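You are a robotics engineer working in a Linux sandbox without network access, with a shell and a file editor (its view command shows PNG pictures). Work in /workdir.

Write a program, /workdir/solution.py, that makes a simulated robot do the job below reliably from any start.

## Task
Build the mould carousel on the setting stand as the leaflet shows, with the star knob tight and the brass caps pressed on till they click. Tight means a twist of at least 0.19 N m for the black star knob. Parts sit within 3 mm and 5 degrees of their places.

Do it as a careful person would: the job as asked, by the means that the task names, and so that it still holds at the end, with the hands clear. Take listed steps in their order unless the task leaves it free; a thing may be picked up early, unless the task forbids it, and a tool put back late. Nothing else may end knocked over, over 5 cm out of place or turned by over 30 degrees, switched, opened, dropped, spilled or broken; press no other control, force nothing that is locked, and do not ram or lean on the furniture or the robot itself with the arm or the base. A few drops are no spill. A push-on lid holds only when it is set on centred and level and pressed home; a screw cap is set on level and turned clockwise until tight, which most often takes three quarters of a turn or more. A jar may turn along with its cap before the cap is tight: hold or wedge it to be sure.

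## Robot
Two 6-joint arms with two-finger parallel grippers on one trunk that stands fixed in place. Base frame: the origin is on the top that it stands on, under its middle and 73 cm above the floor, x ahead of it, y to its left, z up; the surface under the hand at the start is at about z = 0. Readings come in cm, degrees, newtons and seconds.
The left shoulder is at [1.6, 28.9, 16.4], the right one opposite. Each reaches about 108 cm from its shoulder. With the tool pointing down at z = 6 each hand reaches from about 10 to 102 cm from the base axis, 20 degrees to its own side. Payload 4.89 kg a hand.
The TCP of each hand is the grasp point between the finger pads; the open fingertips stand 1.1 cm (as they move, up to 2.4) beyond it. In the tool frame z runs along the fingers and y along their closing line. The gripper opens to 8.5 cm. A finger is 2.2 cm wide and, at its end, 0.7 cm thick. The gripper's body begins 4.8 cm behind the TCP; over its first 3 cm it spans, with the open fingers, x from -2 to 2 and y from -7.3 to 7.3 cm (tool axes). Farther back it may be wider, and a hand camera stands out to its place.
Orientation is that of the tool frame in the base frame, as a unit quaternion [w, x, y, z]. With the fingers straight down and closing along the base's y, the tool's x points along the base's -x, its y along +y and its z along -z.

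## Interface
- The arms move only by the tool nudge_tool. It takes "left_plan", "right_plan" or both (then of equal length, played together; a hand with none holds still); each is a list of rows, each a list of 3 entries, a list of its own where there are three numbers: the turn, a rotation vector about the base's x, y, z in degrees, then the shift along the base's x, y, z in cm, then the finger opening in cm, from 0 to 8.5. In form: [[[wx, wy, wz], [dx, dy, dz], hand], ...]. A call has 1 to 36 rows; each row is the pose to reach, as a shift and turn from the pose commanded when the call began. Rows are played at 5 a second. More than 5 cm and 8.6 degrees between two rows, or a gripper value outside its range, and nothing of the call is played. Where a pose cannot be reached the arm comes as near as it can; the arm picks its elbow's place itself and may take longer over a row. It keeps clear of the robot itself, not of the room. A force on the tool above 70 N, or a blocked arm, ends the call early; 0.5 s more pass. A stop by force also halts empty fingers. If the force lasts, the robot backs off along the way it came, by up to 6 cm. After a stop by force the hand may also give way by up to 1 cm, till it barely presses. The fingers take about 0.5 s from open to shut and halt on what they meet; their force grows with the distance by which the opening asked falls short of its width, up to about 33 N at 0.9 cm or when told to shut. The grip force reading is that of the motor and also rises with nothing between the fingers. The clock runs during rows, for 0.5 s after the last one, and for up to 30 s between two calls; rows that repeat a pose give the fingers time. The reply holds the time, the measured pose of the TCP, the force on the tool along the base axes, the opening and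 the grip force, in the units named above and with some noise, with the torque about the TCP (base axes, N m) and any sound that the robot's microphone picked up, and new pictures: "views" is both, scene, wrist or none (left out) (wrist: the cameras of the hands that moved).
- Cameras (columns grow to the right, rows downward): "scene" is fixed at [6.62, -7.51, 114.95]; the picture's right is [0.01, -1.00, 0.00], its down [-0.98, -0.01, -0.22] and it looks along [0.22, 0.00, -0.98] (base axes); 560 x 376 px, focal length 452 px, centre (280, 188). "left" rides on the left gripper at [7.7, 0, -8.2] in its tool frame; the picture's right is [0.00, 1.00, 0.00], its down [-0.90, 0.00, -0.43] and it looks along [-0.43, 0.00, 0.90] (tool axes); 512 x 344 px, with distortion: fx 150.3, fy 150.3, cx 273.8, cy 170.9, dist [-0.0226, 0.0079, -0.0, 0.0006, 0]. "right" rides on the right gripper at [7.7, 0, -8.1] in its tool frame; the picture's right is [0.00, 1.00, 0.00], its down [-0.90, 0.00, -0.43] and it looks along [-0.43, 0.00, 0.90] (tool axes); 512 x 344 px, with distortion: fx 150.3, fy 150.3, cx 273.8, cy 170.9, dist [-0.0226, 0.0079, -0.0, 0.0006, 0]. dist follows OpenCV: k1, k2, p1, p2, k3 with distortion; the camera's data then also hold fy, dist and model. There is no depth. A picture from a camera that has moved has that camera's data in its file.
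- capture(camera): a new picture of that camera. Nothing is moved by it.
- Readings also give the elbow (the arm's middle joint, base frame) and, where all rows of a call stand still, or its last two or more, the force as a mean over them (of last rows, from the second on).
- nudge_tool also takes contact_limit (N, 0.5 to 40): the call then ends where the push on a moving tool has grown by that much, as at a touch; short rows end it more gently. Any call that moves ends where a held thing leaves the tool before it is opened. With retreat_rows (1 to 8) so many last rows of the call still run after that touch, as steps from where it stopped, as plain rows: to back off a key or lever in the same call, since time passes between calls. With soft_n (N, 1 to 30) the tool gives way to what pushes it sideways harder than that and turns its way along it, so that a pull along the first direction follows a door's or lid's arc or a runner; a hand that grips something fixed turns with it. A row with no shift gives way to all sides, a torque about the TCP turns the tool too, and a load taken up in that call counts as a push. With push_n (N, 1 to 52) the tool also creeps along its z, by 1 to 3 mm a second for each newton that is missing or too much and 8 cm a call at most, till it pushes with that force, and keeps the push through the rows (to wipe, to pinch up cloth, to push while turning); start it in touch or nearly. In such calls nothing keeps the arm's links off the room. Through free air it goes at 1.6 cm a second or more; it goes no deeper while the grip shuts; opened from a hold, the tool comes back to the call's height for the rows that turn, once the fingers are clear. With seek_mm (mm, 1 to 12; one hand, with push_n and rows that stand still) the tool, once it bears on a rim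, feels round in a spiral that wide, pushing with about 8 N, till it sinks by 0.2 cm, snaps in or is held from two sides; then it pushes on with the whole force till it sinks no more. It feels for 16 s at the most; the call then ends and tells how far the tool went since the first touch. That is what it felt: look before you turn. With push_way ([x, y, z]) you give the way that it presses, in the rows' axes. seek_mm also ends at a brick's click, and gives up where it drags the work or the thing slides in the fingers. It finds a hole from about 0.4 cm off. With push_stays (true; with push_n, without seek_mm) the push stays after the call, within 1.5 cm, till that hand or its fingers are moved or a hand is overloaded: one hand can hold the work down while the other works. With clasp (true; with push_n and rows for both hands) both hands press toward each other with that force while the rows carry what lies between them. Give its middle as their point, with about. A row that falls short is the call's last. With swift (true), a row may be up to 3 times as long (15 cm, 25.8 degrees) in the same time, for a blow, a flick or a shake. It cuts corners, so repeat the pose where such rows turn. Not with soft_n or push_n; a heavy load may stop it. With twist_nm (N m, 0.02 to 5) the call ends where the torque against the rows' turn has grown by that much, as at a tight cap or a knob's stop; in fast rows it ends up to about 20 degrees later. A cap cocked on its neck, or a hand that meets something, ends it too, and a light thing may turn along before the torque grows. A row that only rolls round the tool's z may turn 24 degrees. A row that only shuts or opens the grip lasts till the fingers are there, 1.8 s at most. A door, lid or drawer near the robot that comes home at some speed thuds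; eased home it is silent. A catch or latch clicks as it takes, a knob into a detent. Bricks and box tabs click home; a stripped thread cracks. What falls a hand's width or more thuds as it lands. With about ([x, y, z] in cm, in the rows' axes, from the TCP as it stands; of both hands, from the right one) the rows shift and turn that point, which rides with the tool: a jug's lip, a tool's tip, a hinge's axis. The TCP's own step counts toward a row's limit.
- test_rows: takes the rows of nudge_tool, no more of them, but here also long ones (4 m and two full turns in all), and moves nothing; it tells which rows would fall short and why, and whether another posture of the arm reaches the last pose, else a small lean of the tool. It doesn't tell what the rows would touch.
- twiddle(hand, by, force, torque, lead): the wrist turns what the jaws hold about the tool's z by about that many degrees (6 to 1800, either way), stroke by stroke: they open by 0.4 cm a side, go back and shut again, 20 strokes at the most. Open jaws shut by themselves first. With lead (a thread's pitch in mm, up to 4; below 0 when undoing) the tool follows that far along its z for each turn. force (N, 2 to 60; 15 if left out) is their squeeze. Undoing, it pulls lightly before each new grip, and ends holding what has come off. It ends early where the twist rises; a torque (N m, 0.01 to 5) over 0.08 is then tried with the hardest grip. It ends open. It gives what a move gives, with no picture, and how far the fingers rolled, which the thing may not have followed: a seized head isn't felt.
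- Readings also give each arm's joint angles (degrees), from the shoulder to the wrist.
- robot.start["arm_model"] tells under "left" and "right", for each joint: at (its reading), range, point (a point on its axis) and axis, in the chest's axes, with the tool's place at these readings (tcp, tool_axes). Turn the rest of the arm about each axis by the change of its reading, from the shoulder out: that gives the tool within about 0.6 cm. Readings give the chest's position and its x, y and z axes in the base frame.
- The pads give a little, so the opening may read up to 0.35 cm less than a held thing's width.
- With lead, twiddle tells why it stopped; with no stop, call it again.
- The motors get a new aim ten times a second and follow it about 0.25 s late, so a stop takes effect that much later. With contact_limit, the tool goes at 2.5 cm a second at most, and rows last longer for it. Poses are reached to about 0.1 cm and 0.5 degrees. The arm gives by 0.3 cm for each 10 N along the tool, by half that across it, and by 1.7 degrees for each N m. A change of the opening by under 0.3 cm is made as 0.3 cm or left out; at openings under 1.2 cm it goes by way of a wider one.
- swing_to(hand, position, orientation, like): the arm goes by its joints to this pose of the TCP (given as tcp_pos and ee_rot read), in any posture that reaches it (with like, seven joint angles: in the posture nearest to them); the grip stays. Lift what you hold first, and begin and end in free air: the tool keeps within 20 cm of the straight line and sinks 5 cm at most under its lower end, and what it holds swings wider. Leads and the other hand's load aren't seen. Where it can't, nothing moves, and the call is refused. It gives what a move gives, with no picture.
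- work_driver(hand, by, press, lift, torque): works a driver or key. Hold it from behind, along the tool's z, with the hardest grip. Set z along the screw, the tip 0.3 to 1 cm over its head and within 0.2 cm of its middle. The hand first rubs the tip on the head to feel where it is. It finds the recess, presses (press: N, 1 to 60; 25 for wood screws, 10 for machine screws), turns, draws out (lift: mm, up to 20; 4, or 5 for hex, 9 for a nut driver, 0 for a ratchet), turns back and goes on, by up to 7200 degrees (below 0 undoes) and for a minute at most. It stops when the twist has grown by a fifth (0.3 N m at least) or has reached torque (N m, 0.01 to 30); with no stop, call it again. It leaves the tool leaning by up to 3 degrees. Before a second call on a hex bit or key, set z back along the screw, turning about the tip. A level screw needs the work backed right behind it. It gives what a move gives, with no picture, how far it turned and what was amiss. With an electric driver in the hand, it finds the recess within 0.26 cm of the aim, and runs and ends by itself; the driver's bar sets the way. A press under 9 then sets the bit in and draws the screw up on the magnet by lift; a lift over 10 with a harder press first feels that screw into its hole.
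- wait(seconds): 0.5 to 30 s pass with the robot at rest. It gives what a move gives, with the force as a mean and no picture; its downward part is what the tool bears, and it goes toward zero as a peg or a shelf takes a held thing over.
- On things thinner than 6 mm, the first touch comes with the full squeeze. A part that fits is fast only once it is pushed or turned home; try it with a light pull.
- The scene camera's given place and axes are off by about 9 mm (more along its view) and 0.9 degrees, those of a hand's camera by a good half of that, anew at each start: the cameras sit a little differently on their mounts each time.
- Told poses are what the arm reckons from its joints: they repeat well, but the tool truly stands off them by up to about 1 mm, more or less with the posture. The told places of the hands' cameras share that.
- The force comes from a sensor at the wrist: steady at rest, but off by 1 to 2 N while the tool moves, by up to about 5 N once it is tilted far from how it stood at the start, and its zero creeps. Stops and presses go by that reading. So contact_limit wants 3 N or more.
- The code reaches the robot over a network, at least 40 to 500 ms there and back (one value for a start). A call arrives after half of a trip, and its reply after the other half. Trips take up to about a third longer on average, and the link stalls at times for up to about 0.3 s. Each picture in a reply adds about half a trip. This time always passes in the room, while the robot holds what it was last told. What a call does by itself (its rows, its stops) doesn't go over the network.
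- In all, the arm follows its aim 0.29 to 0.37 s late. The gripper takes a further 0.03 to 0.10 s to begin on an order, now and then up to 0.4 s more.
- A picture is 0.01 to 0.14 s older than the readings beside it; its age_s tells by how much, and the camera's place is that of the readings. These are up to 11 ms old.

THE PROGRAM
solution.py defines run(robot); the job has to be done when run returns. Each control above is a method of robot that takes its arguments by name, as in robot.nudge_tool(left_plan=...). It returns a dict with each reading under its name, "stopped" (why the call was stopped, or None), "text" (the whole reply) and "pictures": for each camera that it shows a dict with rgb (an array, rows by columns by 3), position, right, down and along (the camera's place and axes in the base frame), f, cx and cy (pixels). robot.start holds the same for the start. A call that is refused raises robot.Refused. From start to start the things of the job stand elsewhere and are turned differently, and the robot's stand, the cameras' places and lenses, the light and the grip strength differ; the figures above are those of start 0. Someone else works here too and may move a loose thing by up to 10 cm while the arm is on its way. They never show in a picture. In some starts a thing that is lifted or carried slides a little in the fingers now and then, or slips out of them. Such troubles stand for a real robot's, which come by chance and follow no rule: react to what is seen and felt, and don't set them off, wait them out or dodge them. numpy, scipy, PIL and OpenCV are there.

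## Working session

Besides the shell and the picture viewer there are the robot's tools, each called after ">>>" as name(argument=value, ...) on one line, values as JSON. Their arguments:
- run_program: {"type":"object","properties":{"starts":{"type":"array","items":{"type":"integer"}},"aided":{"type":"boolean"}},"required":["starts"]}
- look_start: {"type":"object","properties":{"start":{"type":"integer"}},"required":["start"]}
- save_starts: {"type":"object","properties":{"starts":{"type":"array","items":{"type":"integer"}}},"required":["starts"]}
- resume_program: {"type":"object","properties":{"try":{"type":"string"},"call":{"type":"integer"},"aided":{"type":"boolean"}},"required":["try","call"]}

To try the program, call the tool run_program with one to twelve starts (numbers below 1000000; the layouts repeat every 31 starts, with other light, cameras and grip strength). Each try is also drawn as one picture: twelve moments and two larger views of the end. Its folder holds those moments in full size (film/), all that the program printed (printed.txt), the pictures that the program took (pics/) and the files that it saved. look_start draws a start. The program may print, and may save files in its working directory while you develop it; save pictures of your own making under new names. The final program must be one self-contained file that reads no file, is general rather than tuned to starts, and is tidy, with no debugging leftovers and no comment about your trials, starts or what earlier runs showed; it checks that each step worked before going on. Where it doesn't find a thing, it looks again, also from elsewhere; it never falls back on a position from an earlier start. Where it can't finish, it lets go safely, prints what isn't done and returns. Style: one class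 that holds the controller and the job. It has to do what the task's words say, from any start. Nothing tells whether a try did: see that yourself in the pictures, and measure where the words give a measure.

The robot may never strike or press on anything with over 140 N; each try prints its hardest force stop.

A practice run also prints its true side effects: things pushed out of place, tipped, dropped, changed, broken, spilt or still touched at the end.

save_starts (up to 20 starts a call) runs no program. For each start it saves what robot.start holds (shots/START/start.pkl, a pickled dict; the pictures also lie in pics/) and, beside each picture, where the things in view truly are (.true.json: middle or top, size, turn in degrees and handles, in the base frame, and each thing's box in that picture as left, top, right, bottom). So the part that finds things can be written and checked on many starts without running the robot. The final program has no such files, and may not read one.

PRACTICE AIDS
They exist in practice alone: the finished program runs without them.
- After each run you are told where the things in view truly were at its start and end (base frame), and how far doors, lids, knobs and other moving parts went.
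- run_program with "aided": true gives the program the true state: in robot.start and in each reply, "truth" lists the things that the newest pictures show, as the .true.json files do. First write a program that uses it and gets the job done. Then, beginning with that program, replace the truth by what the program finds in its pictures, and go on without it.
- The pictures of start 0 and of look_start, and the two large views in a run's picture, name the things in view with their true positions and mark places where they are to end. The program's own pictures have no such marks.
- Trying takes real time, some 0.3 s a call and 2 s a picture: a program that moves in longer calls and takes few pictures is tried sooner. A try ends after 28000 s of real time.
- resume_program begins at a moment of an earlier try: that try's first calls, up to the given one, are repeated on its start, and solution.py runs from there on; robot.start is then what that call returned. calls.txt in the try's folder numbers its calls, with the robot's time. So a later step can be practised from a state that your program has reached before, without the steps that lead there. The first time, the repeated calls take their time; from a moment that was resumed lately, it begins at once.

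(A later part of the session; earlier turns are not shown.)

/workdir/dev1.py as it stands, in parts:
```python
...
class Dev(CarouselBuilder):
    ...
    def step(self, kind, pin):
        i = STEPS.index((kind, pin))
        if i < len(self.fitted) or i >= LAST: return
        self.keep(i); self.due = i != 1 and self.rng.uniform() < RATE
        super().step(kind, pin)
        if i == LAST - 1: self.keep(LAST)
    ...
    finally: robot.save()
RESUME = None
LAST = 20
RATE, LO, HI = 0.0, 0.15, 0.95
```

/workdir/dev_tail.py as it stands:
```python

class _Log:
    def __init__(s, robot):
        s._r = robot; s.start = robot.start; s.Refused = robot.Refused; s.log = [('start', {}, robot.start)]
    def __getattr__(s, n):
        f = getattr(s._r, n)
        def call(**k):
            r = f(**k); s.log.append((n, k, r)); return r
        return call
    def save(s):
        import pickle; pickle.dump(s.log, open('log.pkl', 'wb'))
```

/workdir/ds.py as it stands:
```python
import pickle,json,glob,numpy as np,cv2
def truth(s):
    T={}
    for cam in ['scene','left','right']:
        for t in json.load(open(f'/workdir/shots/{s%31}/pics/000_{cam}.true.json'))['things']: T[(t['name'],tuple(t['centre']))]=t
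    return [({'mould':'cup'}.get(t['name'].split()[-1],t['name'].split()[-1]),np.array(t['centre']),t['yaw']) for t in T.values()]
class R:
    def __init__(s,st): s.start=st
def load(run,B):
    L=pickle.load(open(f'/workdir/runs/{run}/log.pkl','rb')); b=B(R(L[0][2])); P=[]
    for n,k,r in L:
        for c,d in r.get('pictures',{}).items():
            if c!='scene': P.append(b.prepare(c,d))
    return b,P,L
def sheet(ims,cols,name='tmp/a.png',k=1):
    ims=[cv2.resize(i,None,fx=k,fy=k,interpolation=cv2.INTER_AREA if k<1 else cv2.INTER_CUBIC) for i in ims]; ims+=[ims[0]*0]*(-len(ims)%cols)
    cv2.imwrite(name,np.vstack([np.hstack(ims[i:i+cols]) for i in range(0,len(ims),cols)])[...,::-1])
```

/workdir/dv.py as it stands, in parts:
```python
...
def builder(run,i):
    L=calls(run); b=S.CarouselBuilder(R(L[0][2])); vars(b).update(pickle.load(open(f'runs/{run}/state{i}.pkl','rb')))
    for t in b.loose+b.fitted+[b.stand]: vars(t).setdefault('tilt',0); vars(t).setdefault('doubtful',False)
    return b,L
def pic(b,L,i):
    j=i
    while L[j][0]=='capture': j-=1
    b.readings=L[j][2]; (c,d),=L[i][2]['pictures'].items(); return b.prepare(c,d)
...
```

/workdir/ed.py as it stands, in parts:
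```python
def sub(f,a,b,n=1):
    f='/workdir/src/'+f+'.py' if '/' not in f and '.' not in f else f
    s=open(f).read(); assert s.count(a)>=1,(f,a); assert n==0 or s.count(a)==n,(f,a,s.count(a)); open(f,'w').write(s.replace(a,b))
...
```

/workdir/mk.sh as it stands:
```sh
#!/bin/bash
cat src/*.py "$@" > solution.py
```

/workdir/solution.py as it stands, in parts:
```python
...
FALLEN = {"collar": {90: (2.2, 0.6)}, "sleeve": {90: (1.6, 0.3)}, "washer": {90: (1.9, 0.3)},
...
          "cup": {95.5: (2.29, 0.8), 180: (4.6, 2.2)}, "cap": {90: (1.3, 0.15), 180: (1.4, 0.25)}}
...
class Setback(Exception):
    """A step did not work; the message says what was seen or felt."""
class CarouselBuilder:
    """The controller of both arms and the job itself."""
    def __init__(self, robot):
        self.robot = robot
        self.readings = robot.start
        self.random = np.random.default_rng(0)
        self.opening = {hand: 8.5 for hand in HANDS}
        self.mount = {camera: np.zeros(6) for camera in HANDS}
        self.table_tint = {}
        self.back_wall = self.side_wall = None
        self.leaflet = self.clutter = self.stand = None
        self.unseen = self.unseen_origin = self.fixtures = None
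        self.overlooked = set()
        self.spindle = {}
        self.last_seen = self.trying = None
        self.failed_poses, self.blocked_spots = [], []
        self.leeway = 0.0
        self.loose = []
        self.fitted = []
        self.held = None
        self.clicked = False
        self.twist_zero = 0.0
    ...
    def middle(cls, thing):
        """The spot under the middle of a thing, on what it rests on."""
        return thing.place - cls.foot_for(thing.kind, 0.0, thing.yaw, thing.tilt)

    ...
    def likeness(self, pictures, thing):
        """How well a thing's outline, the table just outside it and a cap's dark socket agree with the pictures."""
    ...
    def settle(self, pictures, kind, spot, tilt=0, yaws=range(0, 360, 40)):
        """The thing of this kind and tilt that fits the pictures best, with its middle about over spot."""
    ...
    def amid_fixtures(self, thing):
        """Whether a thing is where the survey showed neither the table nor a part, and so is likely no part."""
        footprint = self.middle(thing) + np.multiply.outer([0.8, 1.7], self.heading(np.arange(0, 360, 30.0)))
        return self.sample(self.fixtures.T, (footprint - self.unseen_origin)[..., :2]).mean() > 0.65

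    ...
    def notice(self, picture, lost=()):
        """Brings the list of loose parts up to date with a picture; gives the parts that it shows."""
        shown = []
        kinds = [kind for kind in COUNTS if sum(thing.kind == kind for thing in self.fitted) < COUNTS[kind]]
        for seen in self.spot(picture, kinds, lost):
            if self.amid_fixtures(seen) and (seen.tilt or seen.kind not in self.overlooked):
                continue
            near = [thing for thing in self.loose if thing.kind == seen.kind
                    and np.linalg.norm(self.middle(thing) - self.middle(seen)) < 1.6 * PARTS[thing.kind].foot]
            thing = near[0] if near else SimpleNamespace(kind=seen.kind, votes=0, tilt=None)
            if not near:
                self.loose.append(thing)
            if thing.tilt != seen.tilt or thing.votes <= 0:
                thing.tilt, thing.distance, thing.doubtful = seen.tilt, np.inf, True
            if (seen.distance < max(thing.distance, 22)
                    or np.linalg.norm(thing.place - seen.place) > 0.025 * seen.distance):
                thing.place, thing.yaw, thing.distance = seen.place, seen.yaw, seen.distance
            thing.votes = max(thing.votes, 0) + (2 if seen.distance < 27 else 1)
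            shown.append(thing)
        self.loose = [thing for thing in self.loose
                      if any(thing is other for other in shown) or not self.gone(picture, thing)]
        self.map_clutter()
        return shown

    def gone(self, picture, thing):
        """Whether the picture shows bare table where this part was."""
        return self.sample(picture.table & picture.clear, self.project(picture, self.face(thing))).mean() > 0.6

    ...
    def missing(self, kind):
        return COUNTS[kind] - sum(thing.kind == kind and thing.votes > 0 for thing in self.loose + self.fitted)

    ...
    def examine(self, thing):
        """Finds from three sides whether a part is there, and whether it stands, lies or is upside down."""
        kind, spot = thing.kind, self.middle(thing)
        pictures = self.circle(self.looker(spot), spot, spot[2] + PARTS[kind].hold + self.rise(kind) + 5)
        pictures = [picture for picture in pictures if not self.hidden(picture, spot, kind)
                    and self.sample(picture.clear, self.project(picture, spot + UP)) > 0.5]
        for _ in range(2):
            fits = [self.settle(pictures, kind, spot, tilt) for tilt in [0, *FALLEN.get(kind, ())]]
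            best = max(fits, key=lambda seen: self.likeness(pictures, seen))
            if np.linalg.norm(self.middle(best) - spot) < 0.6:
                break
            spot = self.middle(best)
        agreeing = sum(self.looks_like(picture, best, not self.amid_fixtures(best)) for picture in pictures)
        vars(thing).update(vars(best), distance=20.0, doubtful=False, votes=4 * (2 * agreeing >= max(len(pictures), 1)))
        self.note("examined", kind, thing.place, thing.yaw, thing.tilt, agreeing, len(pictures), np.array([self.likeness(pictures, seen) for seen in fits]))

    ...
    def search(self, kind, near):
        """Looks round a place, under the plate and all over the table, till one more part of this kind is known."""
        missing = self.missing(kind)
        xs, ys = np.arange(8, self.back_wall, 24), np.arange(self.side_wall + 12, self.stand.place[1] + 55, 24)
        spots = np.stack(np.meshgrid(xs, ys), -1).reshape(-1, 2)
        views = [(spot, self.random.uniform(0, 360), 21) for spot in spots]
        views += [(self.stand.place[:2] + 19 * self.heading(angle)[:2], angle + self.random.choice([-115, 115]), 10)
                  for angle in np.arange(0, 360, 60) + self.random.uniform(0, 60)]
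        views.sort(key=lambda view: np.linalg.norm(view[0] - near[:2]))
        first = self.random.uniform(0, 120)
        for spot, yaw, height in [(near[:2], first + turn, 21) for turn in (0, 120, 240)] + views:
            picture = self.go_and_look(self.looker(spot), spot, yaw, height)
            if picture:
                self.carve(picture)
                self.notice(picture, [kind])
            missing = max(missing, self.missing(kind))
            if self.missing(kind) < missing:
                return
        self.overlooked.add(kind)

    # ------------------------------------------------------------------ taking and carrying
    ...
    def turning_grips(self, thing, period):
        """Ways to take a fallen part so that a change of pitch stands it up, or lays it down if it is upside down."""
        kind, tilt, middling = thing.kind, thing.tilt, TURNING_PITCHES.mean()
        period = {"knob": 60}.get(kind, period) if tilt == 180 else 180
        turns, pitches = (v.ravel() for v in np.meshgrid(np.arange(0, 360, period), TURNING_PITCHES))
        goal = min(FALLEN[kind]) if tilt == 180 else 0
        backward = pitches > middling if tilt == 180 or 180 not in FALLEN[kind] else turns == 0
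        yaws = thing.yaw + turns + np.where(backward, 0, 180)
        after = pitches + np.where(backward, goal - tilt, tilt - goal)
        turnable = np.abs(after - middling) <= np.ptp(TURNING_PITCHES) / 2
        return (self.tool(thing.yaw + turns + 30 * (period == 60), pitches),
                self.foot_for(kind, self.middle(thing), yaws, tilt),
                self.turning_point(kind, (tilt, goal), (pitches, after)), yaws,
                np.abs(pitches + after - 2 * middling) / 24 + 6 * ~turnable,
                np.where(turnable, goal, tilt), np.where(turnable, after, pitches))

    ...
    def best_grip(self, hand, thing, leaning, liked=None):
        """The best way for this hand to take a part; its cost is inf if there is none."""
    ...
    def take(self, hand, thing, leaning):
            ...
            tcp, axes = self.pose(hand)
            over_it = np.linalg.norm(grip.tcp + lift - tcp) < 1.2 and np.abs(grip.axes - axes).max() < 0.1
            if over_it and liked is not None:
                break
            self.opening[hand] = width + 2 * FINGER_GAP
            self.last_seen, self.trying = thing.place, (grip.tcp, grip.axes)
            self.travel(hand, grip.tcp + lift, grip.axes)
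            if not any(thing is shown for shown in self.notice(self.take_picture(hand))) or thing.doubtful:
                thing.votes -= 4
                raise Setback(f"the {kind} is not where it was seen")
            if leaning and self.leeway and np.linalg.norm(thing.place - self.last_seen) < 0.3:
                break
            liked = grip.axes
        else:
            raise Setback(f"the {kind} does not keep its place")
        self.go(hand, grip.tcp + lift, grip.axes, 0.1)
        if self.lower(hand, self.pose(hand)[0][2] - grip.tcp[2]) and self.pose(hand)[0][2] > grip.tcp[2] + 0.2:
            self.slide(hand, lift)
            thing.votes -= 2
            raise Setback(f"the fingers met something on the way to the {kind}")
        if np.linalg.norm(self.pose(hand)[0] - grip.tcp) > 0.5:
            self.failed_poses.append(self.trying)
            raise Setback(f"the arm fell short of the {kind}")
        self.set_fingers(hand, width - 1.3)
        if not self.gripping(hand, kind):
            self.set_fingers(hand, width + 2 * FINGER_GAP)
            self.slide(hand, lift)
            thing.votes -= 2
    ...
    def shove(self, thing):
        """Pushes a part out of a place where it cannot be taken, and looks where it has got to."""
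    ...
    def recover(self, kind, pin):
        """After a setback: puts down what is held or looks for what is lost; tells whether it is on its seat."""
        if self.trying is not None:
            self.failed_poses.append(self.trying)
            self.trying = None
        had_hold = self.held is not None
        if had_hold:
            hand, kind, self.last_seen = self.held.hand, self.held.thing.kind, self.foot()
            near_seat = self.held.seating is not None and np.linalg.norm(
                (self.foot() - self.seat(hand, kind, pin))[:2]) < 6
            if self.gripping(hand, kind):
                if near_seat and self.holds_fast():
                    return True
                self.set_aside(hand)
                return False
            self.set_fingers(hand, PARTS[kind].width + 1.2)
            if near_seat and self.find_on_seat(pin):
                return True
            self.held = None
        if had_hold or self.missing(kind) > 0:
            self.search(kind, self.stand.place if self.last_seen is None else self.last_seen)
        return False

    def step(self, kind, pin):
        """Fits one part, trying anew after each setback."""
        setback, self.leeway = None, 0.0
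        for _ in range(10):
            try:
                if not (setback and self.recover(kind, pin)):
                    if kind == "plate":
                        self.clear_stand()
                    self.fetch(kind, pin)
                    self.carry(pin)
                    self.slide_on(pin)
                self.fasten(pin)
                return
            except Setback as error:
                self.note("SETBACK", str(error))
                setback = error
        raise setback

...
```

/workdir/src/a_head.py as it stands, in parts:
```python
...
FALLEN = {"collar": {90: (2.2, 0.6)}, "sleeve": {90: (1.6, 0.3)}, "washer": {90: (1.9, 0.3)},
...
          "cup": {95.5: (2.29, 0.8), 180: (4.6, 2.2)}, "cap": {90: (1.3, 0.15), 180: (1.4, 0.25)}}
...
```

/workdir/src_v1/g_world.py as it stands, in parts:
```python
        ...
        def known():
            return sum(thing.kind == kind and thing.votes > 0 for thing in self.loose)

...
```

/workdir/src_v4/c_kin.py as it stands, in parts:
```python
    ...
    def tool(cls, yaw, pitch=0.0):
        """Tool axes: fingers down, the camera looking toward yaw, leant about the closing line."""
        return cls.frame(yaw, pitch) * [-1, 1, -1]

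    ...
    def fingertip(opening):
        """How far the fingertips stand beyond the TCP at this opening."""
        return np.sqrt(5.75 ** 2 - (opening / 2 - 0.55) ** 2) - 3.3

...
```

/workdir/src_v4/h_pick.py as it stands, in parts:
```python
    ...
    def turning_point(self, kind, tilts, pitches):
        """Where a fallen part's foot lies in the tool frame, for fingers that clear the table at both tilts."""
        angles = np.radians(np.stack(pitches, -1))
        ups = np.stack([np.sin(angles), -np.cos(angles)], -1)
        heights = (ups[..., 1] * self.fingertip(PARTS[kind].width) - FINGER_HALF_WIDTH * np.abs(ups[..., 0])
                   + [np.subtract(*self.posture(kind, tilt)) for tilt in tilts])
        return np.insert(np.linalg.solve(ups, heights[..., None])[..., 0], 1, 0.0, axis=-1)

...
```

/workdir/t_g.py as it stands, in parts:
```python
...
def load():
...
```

View /workdir/tmp/a.png

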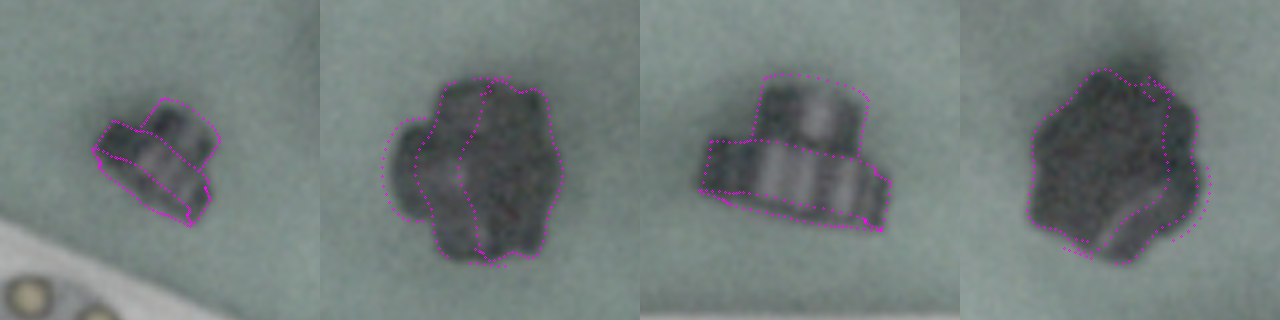

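```bash
cd /workdir && python3 lg.py 041_start142 n 180:285 | cut -c1-170; python3 lg.py 041_start142 a 186:265 | awk '{print}' | cut -c1-100 | grep -v ' n ' | sed -n '1,60p' | awk '{printf "%s %s %s | ", $1,$2,$3; for(i=6;i<=11;i++) printf "%s ", $i; print ""}' | head -60; cat > tmp/q.py <<'EOF'
import sys; sys.path.insert(0,'/workdir')
from dv import *
b,L=builder('041_start142',3)
idx=[i for i in range(184,266) if L[i][0]=='capture']
print(idx)
ims=[]
for i in idx:
    p=pic(b,L,i); im=cv2.resize((255*(p.rgb/255.)**.6).astype(np.uint8)[20:260,130:410],(182,156),interpolation=cv2.INTER_AREA); cv2.putText(im,str(i),(2,12),0,.45,(255,255,0)); ims.append(im)
while len(ims)%8: ims.append(0*ims[0])
cv2.imwrite('tmp/a.png',np.vstack([np.hstack(ims[k:k+8]) for k in range(0,len(ims),8)])[...,::-1])
EOF
python3 tmp/q.py
```

```text
186 478s r nudg 4 {} [45.89 15.87  6.59] [-0.3  0.1 -0.7] [-0.01 -0.02 -0.02] 2.48  4 : the held thing left the tool
  n SETBACK the washer did not come up with the hand
  n examined washer [45.82 15.94  0.  ] -0.0 0 3 3 [2.68 1.25]
202 514s r nudg 21 {} [46.32  3.77 13.7 ] [-0.7  0.6 -0.3] [-0.09 -0.06 -0.01] 2.48  7 : the held thing left the tool
  n SETBACK stopped in row 7 (right hand): the held thing left the tool; the commanded pose is now the measured one
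  n examined washer [17.09 10.54  1.9 ] 101.01 90 3 3 [0.88 1.24]
  n SETBACK the washer does not keep its place
  n SETBACK the washer is not where it was seen
  n SETBACK the washer is not where it was seen
  n SETBACK the fingers did not close on the washer
  n SETBACK the washer is not where it was seen
  n SETBACK the washer is not where it was seen
  n examined washer [49.52  4.01  0.  ] -0.0 0 3 3 [2.74 1.18]
263 677s r nudg 4 {} [49.52  3.91  6.56] [ 0.3  0.8 -0.1] [-0.12  0.04 -0.02] 2.48  4 : the held thing left the tool
  n SETBACK the washer did not come up with the hand
  n examined washer [49.68  3.96  0.  ] -0.0 0 3 3 [2.68 1.19]
  n slip washer 0.09 [-0.05  0.    2.45] -0.16
186 478s r | {} [45.89 15.87 6.59] [-0.3 0.1 
187 479s r | {} [45.88 15.86 6.6 ] [-0.7 
188 481s r | {} [45.84 15.8 21. ] [-0.6 
190 490s r | {} [40.96 15.95 9.3 ] [-0.1 
192 494s r | {} [46. 15.93 9.25] [-0.9 0.8 
194 498s r | {} [45.88 15.95 9.32] [-0.5 0. 
196 503s r | {} [45.85 15.95 6.57] [ 0.2 
198 508s r | {'contact_limit': 5} [45.82 15.95 2.52] [-1.1 
199 510s r | {} [45.82 15.95 2.53] [-1.2 0.3 
201 512s r | {} [45.82 15.91 6.61] [-0.4 0.1 
202 514s r | {} [46.32 3.77 13.7 ] [-0.7 
203 515s r | {} [46.35 3.78 13.7 ] [-0.9 
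204 518s r | {} [46.22 3.71 20.97] [-0.5 0.3 
206 525s r | {} [23.69 10.81 11.87] [-0.6 0. 
207 528s r | {} [16.78 10.54 9.26] [-0.3 -0.4 
209 532s r | {} [16.63 10.59 9.33] [ 0.2 
211 538s r | {} [16.7 10.6 9.25] [ 0.3 
213 546s r | {} [ 13.44 -28.57 68.42] [ 
214 551s l | {} [16.75 12.12 6.92] [ 0.1 
216 554s l | {} [17.57 12.72 6.94] [ 0.2 
218 556s l | {} [18.43 12.29 6.8 ] [ 
220 559s l | {} [18.21 12.53 6.95] [-0.2 -0.9 
222 565s l | {} [13.45 28.64 68.48] [-0.4 -1.4 
223 570s r | {} [18.34 12.98 6.96] [-0.3 0.6 
225 578s r | {} [ 13.5 -28.54 68.42] [ 
226 582s l | {} [17.88 11.53 6.98] [-0.3 -0.1 
228 588s l | {} [13.43 28.51 68.43] [ 0.1 
229 594s r | {} [18.21 12.59 7. ] [-0.4 
231 600s r | {} [23.32 9.06 9.12] [ 0. 
232 602s r | {} [18.96 13.03 6.9 ] [-0.1 
234 604s r | {} [18.85 13.17 6.94] [-0.5 -0.4 
236 606s r | {} [18.78 12.98 6.93] [-0.4 -0.2 
237 608s r | {} [18.76 13.11 6.83] [-0.5 0.5 
238 612s r | {'contact_limit': 5} [18.8 13.06 2.82] [-0.4 
239 615s r | {} [18.8 13.07 2.82] [-0.4 -0.1 
240 616s r | {} [18.8 13.07 2.81] [-0.3 0. 
241 617s r | {} [18.81 13.05 6.97] [-0.7 0.6 
242 624s r | {} [ 13.42 -28.58 68.45] [-0.1 
243 629s l | {} [18.53 12.52 6.96] [-0.4 -1.1 
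245 635s l | {} [18.54 13.3 11.3 ] [ 
246 638s l | {} [17.26 9.71 6.93] [0. 0. 
248 644s l | {} [13.43 28.57 68.45] [-0.1 -1.1 
249 649s r | {} [17.73 12.52 6.95] [-0.8 -0.2 
251 653s r | {} [49.53 3.99 9.26] [-0.6 0.8 
253 657s r | {} [49.5 3.92 9.4 ] [-1.1 
255 662s r | {} [49.56 3.97 9.26] [-0.6 0.2 
257 667s r | {} [49.56 4.06 6.58] [-1.2 0.4 
259 669s r | {} [49.52 3.93 6.61] [-0.7 0.1 
260 674s r | {'contact_limit': 5} [49.52 3.97 2.38] [-0.6 
261 675s r | {} [49.52 3.97 2.41] [-0.3 0.3 
263 677s r | {} [49.52 3.91 6.56] [ 0.3 
264 678s r | {} [49.52 3.91 6.55] [ 0.3 
265 680s r | {} [49.55 3.89 21.03] [-0.7 0.1 
[185, 189, 191, 193, 195, 197, 200, 205, 208, 210, 212, 215, 217, 219, 221, 224, 227, 230, 233, 235, 244, 247, 250, 252, 254, 256, 258, 262]
```

View /workdir/tmp/a.png

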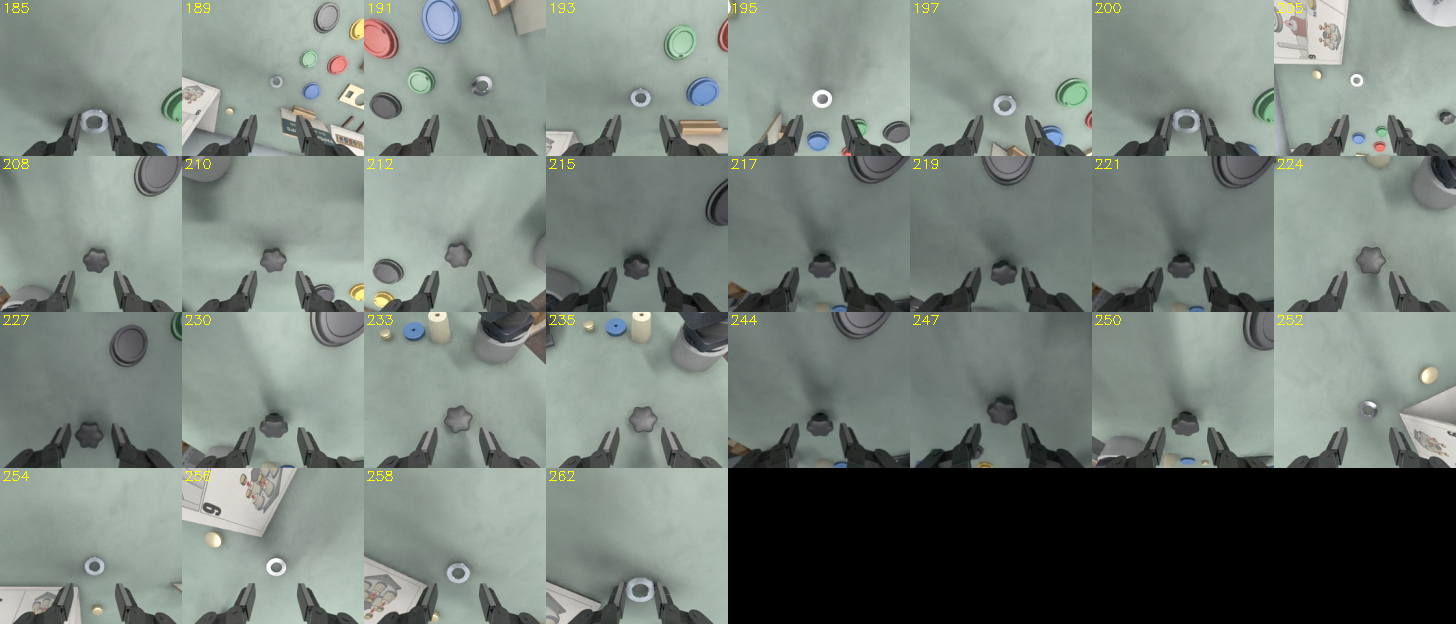

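```bash
cd /workdir && cat ed.py && cat > tmp/q.py <<'EOF'
import sys; sys.path.insert(0,'/workdir')
from dv import *
b,L=builder('041_start139',4)
for h in (0.3,0.6,0.9,1.2,1.5):
    S.FALLEN['knob'][60]=(1.1,h)
    out=[]
    for p in (20,35,45,55,70):
        o=b.turning_point('knob',(60,0),(np.array([p*1.]),np.array([p-60.])))[0]
        ax=b.tool(0.,p-60.)
        pts=[o+ax.T@(z*S.UP) for z in (1.8,3.0)]
        out.append(' '.join(f'({q[0]:.1f},{b.fingertip(4.3)-q[2]:.1f})' for q in pts))
    print(h,' | '.join(out))
S.FALLEN['knob'][90]=(2.0,.6)
for p in (50,60,70):
        o=b.turning_point('knob',(90,0),(np.array([p*1.]),np.array([p-90.])))[0]
        ax=b.tool(0.,p-90.)
        pts=[o+ax.T@(z*S.UP) for z in (1.8,3.0)]
        print(p,' '.join(f'({q[0]:.1f},{b.fingertip(4.3)-q[2]:.1f})' for q in pts))
EOF
python3 tmp/q.py
```

```text
def sub(f,a,b,n=1):
    f='/workdir/src/'+f+'.py' if '/' not in f and '.' not in f else f
    s=open(f).read(); assert s.count(a)>=1,(f,a); assert n==0 or s.count(a)==n,(f,a,s.count(a)); open(f,'w').write(s.replace(a,b))
def swap(f,name,new):
    """replace method `name` (with decorators) by new text"""
    import re
    f='/workdir/src/'+f+'.py'; s=open(f).read()
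    m=re.search(r'(    @\w+\n)*    def '+name+r'\(.*?(?=\n\n    (?:@|def |# ---)|\Z)',s,re.S); assert m,name
    end='\n' if m.end()==len(s) else ''
    s=s[:m.start()]+new.strip('\n')+end+s[m.end():] if new else s[:m.start()].rstrip('\n')+end+s[m.end():]
    open(f,'w').write(s)
0.3 (1.3,0.9) (0.5,1.9) | (1.0,0.6) (0.5,1.7) | (0.8,0.5) (0.5,1.7) | (0.6,0.6) (0.5,1.8) | (0.6,0.3) (0.8,1.5)
0.6 (1.0,0.7) (0.3,1.6) | (0.7,0.5) (0.2,1.6) | (0.4,0.4) (0.1,1.6) | (0.2,0.5) (0.1,1.7) | (0.3,0.4) (0.5,1.6)
0.9 (0.8,0.5) (-0.0,1.4) | (0.4,0.3) (-0.1,1.4) | (0.1,0.4) (-0.2,1.5) | (-0.1,0.5) (-0.2,1.7) | (-0.1,0.4) (0.1,1.6)
1.2 (0.5,0.3) (-0.3,1.2) | (0.0,0.2) (-0.5,1.3) | (-0.2,0.3) (-0.5,1.4) | (-0.5,0.5) (-0.6,1.7) | (-0.4,0.5) (-0.2,1.7)
1.5 (0.2,0.0) (-0.5,1.0) | (-0.3,0.0) (-0.8,1.1) | (-0.6,0.2) (-0.9,1.3) | (-0.8,0.4) (-0.9,1.6) | (-0.8,0.6) (-0.6,1.7)
50 (0.5,0.3) (-0.3,1.2)
60 (0.4,0.3) (-0.2,1.3)
70 (0.3,0.3) (-0.1,1.5)
```

```bash
cd /workdir && cat > tmp/p.py <<'EOF'
import sys; sys.path.insert(0,'/workdir')
from ed import *
sub('a_head','''          "knob": {90: (2.0, 0.6), 180: (3.2, 0.2)}, "ring": {90: (2.6, 1.0)},''','''          "knob": {60: (1.1, 0.85), 90: (2.0, 0.6), 180: (3.2, 0.2)}, "ring": {90: (2.6, 1.0)},''')
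sub('h_pick','goal = min(FALLEN[kind]) if tilt == 180 else 0','goal = sorted(FALLEN[kind])[-2] if tilt == 180 else 0')
sub('b_class','self.failed_poses, self.blocked_spots = [], []','self.failed_poses, self.blocked_spots, self.misfits = [], [], []')
sub('g_world','''            if self.amid_fixtures(seen) and (seen.tilt or seen.kind not in self.overlooked):
''','''            if self.misfit(seen) or (self.amid_fixtures(seen) and (seen.tilt or seen.kind not in self.overlooked)):
''')
sub('g_world','''    def gone(self, picture, thing):''','''    def doubt(self, thing):
        """Notes that a part has not turned out to be as it was seen."""
        self.misfits.append((thing.kind, self.middle(thing)))
        thing.doubtful = True
        if self.misfit(thing):
            thing.votes = 0

    def misfit(self, thing):
        """Whether such a part at this place has been in doubt too often to be believed."""
        return sum(kind == thing.kind and np.linalg.norm(spot - self.middle(thing)) < 2.5
                   for kind, spot in self.misfits) > 2

    def gone(self, picture, thing):''')
sub('g_world','''        vars(thing).update(vars(best), distance=20.0, doubtful=False, votes=4 * (2 * agreeing >= max(len(pictures), 1)))
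''','''        rivals = [self.settle(pictures, other.kind, self.middle(other), other.tilt, [other.yaw])
                  for other in self.loose if other.kind != kind and np.linalg.norm(self.middle(other) - spot) < 2.5]
        sure = 2 * agreeing >= max(len(pictures), 1) and all(
            self.likeness(pictures, rival) < self.likeness(pictures, best) for rival in rivals)
        vars(thing).update(vars(best), distance=20.0, doubtful=False, votes=4 * sure)
        if not sure:
            self.misfits += 2 * [(kind, spot)]
''')
sub('g_world','''        """Looks round a place, under the plate and all over the table, till one more part of this kind is known."""''',
'''        """Looks round a place, under the plate and all over the table; tells whether one more such part is known."""''')
sub('g_world','''            if self.missing(kind) < missing:
                return
        self.overlooked.add(kind)''','''            if self.missing(kind) < missing:
                return True
        self.overlooked.add(kind)
        return False''')
sub('h_pick','''                thing.votes -= 4
                raise Setback(f"the {kind} is not where it was seen")''','''                self.doubt(thing)
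                raise Setback(f"the {kind} is not where it was seen")''')
sub('h_pick','''        else:
            raise Setback(f"the {kind} does not keep its place")''','''        else:
            self.doubt(thing)
            raise Setback(f"the {kind} does not keep its place")''')
sub('h_pick','''            thing.votes -= 2
''','''            self.doubt(thing)
''',2)
sub('i_fit','''        if had_hold or self.missing(kind) > 0:
            self.search(kind, self.stand.place if self.last_seen is None else self.last_seen)
        return False
''','''        if had_hold or self.missing(kind) > 0:
            if not self.search(kind, self.stand.place if self.last_seen is None else self.last_seen):
                self.stir(kind)
        return False

    def stir(self, kind):
        """Pushes at a thing that is much like the lost part but fits none of its poses, as when it leans on another."""
        odd = [thing for thing in self.loose
               if thing.kind == kind and self.misfit(thing) and not self.amid_fixtures(thing)]
        self.misfits = []
        if odd:
            self.shove(odd[0])
''')
sub('i_fit','''        setback, self.leeway = None, 0.0
        for _ in range(10):''','''        setback, self.leeway, self.misfits = None, 0.0, []
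        for _ in range(16):''')
EOF
python3 tmp/p.py && ./mk.sh dev1.py dev_tail.py && python3 -m py_compile solution.py && awk 'length>120' solution.py | grep -v note | head; cat > tmp/q.py <<'EOF'
import sys; sys.path.insert(0,'/workdir')
from dv import *
def exam(run,st,idx,kind,spot):
    b,L=builder(run,st); b.note=lambda *a: print('  ',*a)
    ps=[pic(b,L,i) for i in idx]; b.circle=lambda *a: ps
    t=NS(kind=kind,place=np.array(spot,float),yaw=0.,tilt=0,votes=2,doubtful=True)
    b.loose=[x for x in b.loose if x.kind!=kind]+[t]
    b.examine(t); print(run,kind,t.votes,t.tilt,t.place,t.yaw,b.misfits)
    for p in ps: print('   spot',[(s.place,round(s.yaw),s.tilt) for s in b.spot(p,[kind],[kind])])
    return b,t
b,t=exam('041_start139',4,(203,205,207),'knob',[48.1,-32.8,0])
for h in S.HANDS: print(b.best_grip(h,t,True))
exam('041_start142',3,(208,210,212),'washer',[16.7,10.6,0])
import pickle
for run in ('041_start143','021_start19'):
    c=0; caps=[]; st=0
    for n,k,r in pickle.load(open(f'runs/{run}/log.pkl','rb')):
        if n=='step': st=k[0]
        elif n=='note':
            if k[0]=='examined' and k[1]=='knob' and run[:3]=='041':
                tt=NS(kind='knob',place=k[2],yaw=k[3],tilt=k[4]); exam(run,st,caps[-3:],'knob',S.CarouselBuilder.middle(tt))
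        elif n!='start':
            c+=1
            if n=='capture': caps.append(c)
EOF
python3 tmp/q.py
```

```text
        pickle.dump({k: v for k, v in vars(self).items() if k not in ('robot', 'readings')}, open(f'state{i}.pkl', 'wb'))
        plan = [[list(map(float, t)), list(map(float, s)), w + 2.8 * (i >= k - 1)] for i, (t, s) in enumerate(rows[:k + 2])]
   examined knob [ 46.36 -32.39   1.1 ] -14.810812500000004 60 3 3 [1.22 1.56 1.11 1.08]
041_start139 knob 4 60 [ 46.36 -32.39   1.1 ] -14.810812500000004 []
   spot [(array([ 46.34, -32.39,   1.1 ]), -14, 60)]
   spot [(array([ 46.36, -32.43,   1.1 ]), -16, 60)]
   spot [(array([ 46.4 , -32.38,   1.1 ]), -16, 60)]
namespace(cost=np.float64(2.8267857437808885), tcp=array([ 48.51, -32.96,   3.23]), axes=array([[ 0.95, -0.26,  0.17],
       [-0.25, -0.97, -0.04],
       [ 0.17,  0.  , -0.98]]), offset=array([-2.56,  0.  ,  1.71]), yaw=np.float64(345.1891875), tilt=np.int64(0), pitch=np.int64(70))
namespace(cost=np.float64(1.699934440403615), tcp=array([ 49.19, -33.14,   3.33]), axes=array([[-0.88,  0.26, -0.41],
       [ 0.23,  0.97,  0.11],
       [ 0.42, -0.  , -0.91]]), offset=array([1.71, 0.  , 3.26]), yaw=np.float64(-14.810812500000004), tilt=np.int64(0), pitch=np.int64(-35))
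   examined washer [16.44 10.    1.9 ] 159.408784375 90 3 3 [0.89 1.24]
041_start142 washer 0 90 [16.44 10.    1.9 ] 159.408784375 [('washer', array([16.07, 10.14,  0.  ])), ('washer', array([16.07, 10.14,  0.  ]))]
   spot []
   spot []
   spot []
   examined knob [52.26 23.48  3.2 ] -10.16803125 180 3 3 [1.24 1.5  1.3  1.84]
041_start143 knob 4 180 [52.26 23.48  3.2 ] -10.16803125 []
   spot [(array([52.19, 23.22,  3.2 ]), -9, 180), (array([28.11, 33.2 ,  1.1 ]), -48, 60)]
   spot [(array([52.43, 23.36,  3.2 ]), -11, 180)]
   spot [(array([52.12, 23.41,  3.2 ]), -9, 180)]
   examined knob [44.19 17.38  2.  ] 178.83881875 90 3 3 [1.26 1.21 1.32 1.05]
041_start143 knob 4 90 [44.19 17.38  2.  ] 178.83881875 []
   spot [(array([44.09, 17.11,  2.  ]), 172, 90)]
   spot [(array([44.29, 17.39,  2.  ]), 179, 90)]
   spot [(array([44.03, 17.68,  2.  ]), -174, 90)]
   examined knob [44.31 17.33  0.  ] 29.999999999999996 0 3 3 [2.28 1.44 1.24 1.02]
041_start143 knob 4 0 [44.31 17.33  0.  ] 29.999999999999996 []
   spot [(array([44.36, 17.39,  0.  ]), 28, 0)]
   spot [(array([44.25, 17.3 ,  0.  ]), 29, 0)]
   spot [(array([44.35, 17.27,  0.  ]), 30, 0)]
```

```bash
cd /workdir && cat > tmp/p.py <<'EOF'
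import sys; sys.path.insert(0,'/workdir')
from ed import *
sub('g_world','''        thing.doubtful = True
        if self.misfit(thing):
            thing.votes = 0
''','''        thing.doubtful = True
        if self.misfit(thing):
            thing.votes, thing.doubtful = 0, False
''')
sub('g_world','self.misfits += 2 * [(kind, spot)]','self.misfits.append((kind, spot))')
sub('i_fit','for _ in range(16):','for _ in range(20):')
EOF
python3 tmp/p.py && ./mk.sh dev1.py dev_tail.py && sed -i 's/^RESUME = None/RESUME = ("041_start139",4)/; s/^LAST = 20/LAST = 5/' solution.py && python3 -m py_compile solution.py
```

```text
(no output)
```

>>> resume_program(try="041_start139", call=200)

```text
start 139: the program ran to its end; ended at 762 s after 111 calls; force stops 0; side effects: none; picture: runs/042_start139/film.png
truly, at the start (base frame, cm): bronze thrust collar middle [48.1, 4.2, 0.5], turned -66.0 degrees; carousel plate middle [28.6, -4.6, 3.5], turned 137.0 degrees; red spacer sleeve middle [50.0, 11.2, 1.5], turned 31.0 degrees; clamp washer middle [33.4, 14.6, 0.4], turned 87.0 degrees; blue seat ring middle [47.7, -45.6, 0.5], turned -4.0 degrees; nylon cup mould middle [39.0, -58.6, 2.3], turned 68.0 degrees; blue seat ring middle [34.4, -68.5, 0.5], turned -92.0 degrees; nylon cup mould middle [12.1, -58.8, 2.3], turned 66.0 degrees; blue seat ring middle [38.1, -36.6, 0.5], turned 171.0 degrees; nylon cup mould middle [31.3, -59.6, 2.3], turned 100.0 degrees; blue seat ring middle [19.2, -67.3, 0.5], turned 138.0 degrees; nylon cup mould middle [23.1, -50.2, 2.3], turned 175.0 degrees; blue seat ring middle [12.4, -26.3, 0.5], turned 102.0 degrees; nylon cup mould middle [55.7, -63.3, 2.3], turned 149.0 degrees; brass mould cap middle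 [26.1, -24.8, 0.7], turned 65.0 degrees; brass mould cap middle [37.1, -44.3, 0.7], turned 54.0 degrees
truly, at the end (base frame, cm): carousel plate middle [35.7, -21.0, 8.5], turned 127.0 degrees; red spacer sleeve middle [35.7, -21.0, 10.1], turned -17.0 degrees; clamp washer middle [35.7, -21.0, 12.0], turned 11.0 degrees; blue seat ring middle [47.7, -45.6, 0.5], turned -4.0 degrees; nylon cup mould middle [39.0, -58.6, 2.3], turned 68.0 degrees; blue seat ring middle [34.4, -68.5, 0.5], turned -92.0 degrees; nylon cup mould middle [12.1, -58.8, 2.3], turned 66.0 degrees; blue seat ring middle [38.1, -36.6, 0.5], turned 171.0 degrees; nylon cup mould middle [31.3, -59.6, 2.3], turned 100.0 degrees; blue seat ring middle [19.2, -67.3, 0.5], turned 138.0 degrees; nylon cup mould middle [23.1, -50.2, 2.3], turned 175.0 degrees; blue seat ring middle [12.4, -26.3, 0.5], turned 102.0 degrees; nylon cup mould middle [55.7, -63.3, 2.3], turned 149.0 degrees; brass mould cap middle [17.0, -17.1, 0.7], turned 90.0 degrees; brass mould cap middle [37.1, -44.3, 0.7], turned 54.0 degrees; brass mould cap middle [49.7, -15.9, 0.7], turned 12.0 degrees
The carousel is built: the knob is tight and all five caps are pressed on.
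```

```bash
cd /workdir && python3 lg.py 042_start139 n | grep -v 'stroke' | cut -c1-170; python3 lg.py 041_start141 a 528:540 | cut -c1-260;  python3 lg.py 041_start137 n 410:500 | cut -c1-200
```

```text
  s 4 ('knob', None) 0
  n SETBACK the knob is not where it was seen
  n examined knob [ 46.33 -32.4    1.1 ] -14.35 60 3 3 [1.21 1.49 1.07 1.07]
  n examined knob [ 28.78 -40.82   0.  ] 19.87 0 3 3 [1.96 1.28 1.13 0.92]
  n slip knob -0.06 [0.07 0.   3.43] 0.07
  n down [-0.06 -0.    0.78]
  n seek [-0.04  0.02  0.75]
  n twist -0.12
  n twist 0.16
  n twist 0.17
  n twist 0.18
  n twist 0.21
  n twist 0.25
  n twist 0.36
  n tight 1560 13.15 [ 35.62 -21.07  12.6 ]
  n seen knob left
  s 5 ('ring', 0) 110
528 1300s r nudg 24 {'contact_limit': 5} [ 45.67 -34.16   3.22] [-0.2  0.9  0.1] [-0.17 -0.01 -0.02] 5.75 
529 1302s r nudg 2 {} [ 45.67 -34.17   3.23] [-0.5  0.3  0.7] [-0.12 -0.06  0.01] 4.24 
531 1304s r nudg 4 {} [ 45.69 -34.15   9.17] [-1.2  0.5 -1.6] [-0.12 -0.21  0.  ] 4.24 
532 1309s r nudg 20 {} [ 49.31 -31.63  10.15] [ 0.1  2.  -2.1] [-0.38 -0.09 -0.12] 4.24 
533 1315s r nudg 24 {'contact_limit': 5} [ 49.32 -31.68   4.22] [ 0.1  2.  -0.7] [-0.22  0.   -0.12] 4.24 
534 1316s r nudg 2 {} [ 49.32 -31.68   4.22] [0.3 2.1 0. ] [-0.22  0.01 -0.14] 5.32 
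535 1317s r nudg 4 {} [ 49.29 -31.69   7.21] [ 0.6  1.4 -1.6] [-0.35 -0.1  -0.17] 5.32 right hand out of reach, approached as far as the arm can: row 2 (row 2: the arm would meet the robot's body; short by 1.0 cm and 0.0 degrees)
536 1330s r nudg 35 {} [52.05 -0.91 35.24] [-1.4  0.7 -0.4] [-0.1  -0.17 -0.03] 5.32 
537 1334s r nudg 18 {} [ 49.94 -32.86  13.02] [-0.4  1.1 -0.3] [-0.15 -0.05  0.  ] 5.32 
539 1339s r nudg 17 {} [ 49.96 -32.81  13.08] [-0.3  0.8 -1.5] [-0.12 -0.05 -0.01] 5.32 
  n SETBACK something stands where the ring was to be put down
  n slip ring -0.08 [0.12 0.   2.27] -0.01
  n aim [ 0.04 -0.03  5.  ] -0.35
  n down [-0.   -0.01  0.03]
  n seen ring right
  s 8 ('ring', 3) 444
  n examined cup [ 26.18 -45.86   0.  ] -0.0 0 3 3 [2.71 1.17 1.51]
  n examined cap [ 38.11 -47.53   0.  ] -0.0 0 3 3 [2.39 1.56 2.01]
  n SETBACK no loose ring is to be seen
  n examined cap [ 43.42 -43.72   0.  ] -0.0 0 3 3 [2.36 1.5  1.91]
  n shove ring [ 33.62 -26.11   0.  ] 11.87 left [ 33.62 -26.11   0.  ] [-9.66 -2.59  0.  ] [ 0.62 -2.31  6.58]
  n examined ring [ 25.11 -28.73   0.  ] -0.0 0 3 3 [1.74 0.76]
  n examined ring [ 36.53 -30.73   0.  ] -0.0 0 2 3 [1.12 0.84]
  n STAGED ring [ -6.22 -12.33  11.86]
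  n SETBACK staged drop
```

```bash
cd /workdir && python3 - <<'EOF'
import pickle,glob,numpy as np,collections
np.set_printoptions(precision=2,suppress=True,linewidth=200)
T=[];W=[];ex=collections.defaultdict(list);press=[];sb=collections.Counter()
for f in sorted(glob.glob('/workdir/runs/0[34]*/log.pkl')):
    try: L=pickle.load(open(f,'rb'))
    except Exception: continue
    tw=None
    for n,k,r in L:
        if n!='note': continue
        if k[0]=='twist': tw=k[1]
        if k[0]=='tight': T.append((k[1],k[2],k[3][2])); W.append(tw)
        if k[0]=='press': press.append((k[1][2],k[2]))
        if k[0]=='SETBACK':
            import re
            sb[re.sub(r'collar|plate|sleeve|washer|knob|ring|cup|cap|\d+|left|right','X',k[1])[:70]]+=1
T=np.array(T); print(len(T),np.quantile(T,[0,.05,.5,.95,1],axis=0)); print(np.quantile(W,[0,.05,.5,.95,1]))
P=np.array(press,float); print(len(P),P[:,1].mean(),np.quantile(P[:,0],[0,.05,.5,.95,1]))
for k,v in sb.most_common(): print(v,k)
EOF
```

```text
59 [[1560.     12.94   12.34]
 [1560.     13.02   12.42]
 [1560.     13.14   12.55]
 [1560.     13.21   12.62]
 [1800.     13.24   12.68]]
[0.29 0.29 0.31 0.35 0.36]
265 1.0 [10.47 10.63 10.74 11.   11.06]
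44 the X is not where it was seen
41 staged drop
39 the X did not come up with the hand
39 no loose X is to be seen
32 stopped in row X (X hand): the held thing X the tool; the commanded po
10 no room to take the X
9 the fingers did not close on the X
9 no free spot for the X
4 the fingers met something on the way to the X
3 the arm fell short of the X
3 the X does not keep its place
2 the X does not slide on
2 something stands where the X was to be put down
```

```bash
cd /workdir && python3 - <<'EOF'
import pickle,glob,numpy as np,collections
W={'collar':4.4,'plate':4.0,'sleeve':3.2,'washer':3.8,'knob':4.3,'ring':5.2,'cup':4.1,'cap':2.6}
C=collections.defaultdict(list); runs=0
for f in sorted(glob.glob('/workdir/runs/0[234]*/log.pkl')):
    if f[14:17] not in('025','028','030','032','033','038','041'): continue
    L=pickle.load(open(f,'rb')); runs+=1; st=None
    for n,k,r in L:
        if n=='step': st=k[1][0]
        if n=='nudge_tool' and r['stopped'] and 'left the tool' in r['stopped']:
            h='left' if 'left_plan' in k else 'right'; w=k[h+'_plan'][-1][2]+1.3
            kind=min(W,key=lambda x:abs(W[x]-w))
            if abs(W[kind]-w)<.01: C[kind].append(round(r[h+'_tcp_pos'][2]))
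print(runs)
for k,v in C.items(): print(k,len(v),sorted(v))
EOF
```

```text
82
cap 22 [7, 7, 7, 7, 7, 7, 7, 7, 7, 7, 7, 8, 8, 8, 9, 11, 13, 13, 13, 16, 17, 17]
cup 18 [9, 10, 10, 10, 10, 10, 10, 10, 11, 11, 15, 16, 16, 16, 16, 17, 19, 19]
washer 7 [3, 7, 7, 7, 7, 7, 14]
ring 20 [6, 6, 6, 6, 6, 6, 6, 6, 7, 7, 7, 7, 7, 7, 7, 8, 9, 12, 15, 17]
knob 3 [9, 9, 9]
sleeve 5 [8, 9, 9, 9, 19]
plate 3 [11, 13, 18]
collar 5 [7, 7, 7, 13, 13]
```

```bash
cd /workdir && sed -i 's/self.due = i != 1 and self.rng.uniform() < RATE/self.due = self.rng.uniform() < RATE * (2 if i < 5 else 1)/' dev1.py && ./mk.sh dev1.py dev_tail.py && sed -i 's/^RATE, LO, HI = .*/RATE, LO, HI = 0.25, 0.0, 0.7/' solution.py && python3 -m py_compile solution.py && grep -n '^RESUME\|^LAST\|^RATE' solution.py
```

```text
1919:RESUME = None
1920:LAST = 20
1921:RATE, LO, HI = 0.25, 0.0, 0.7
```

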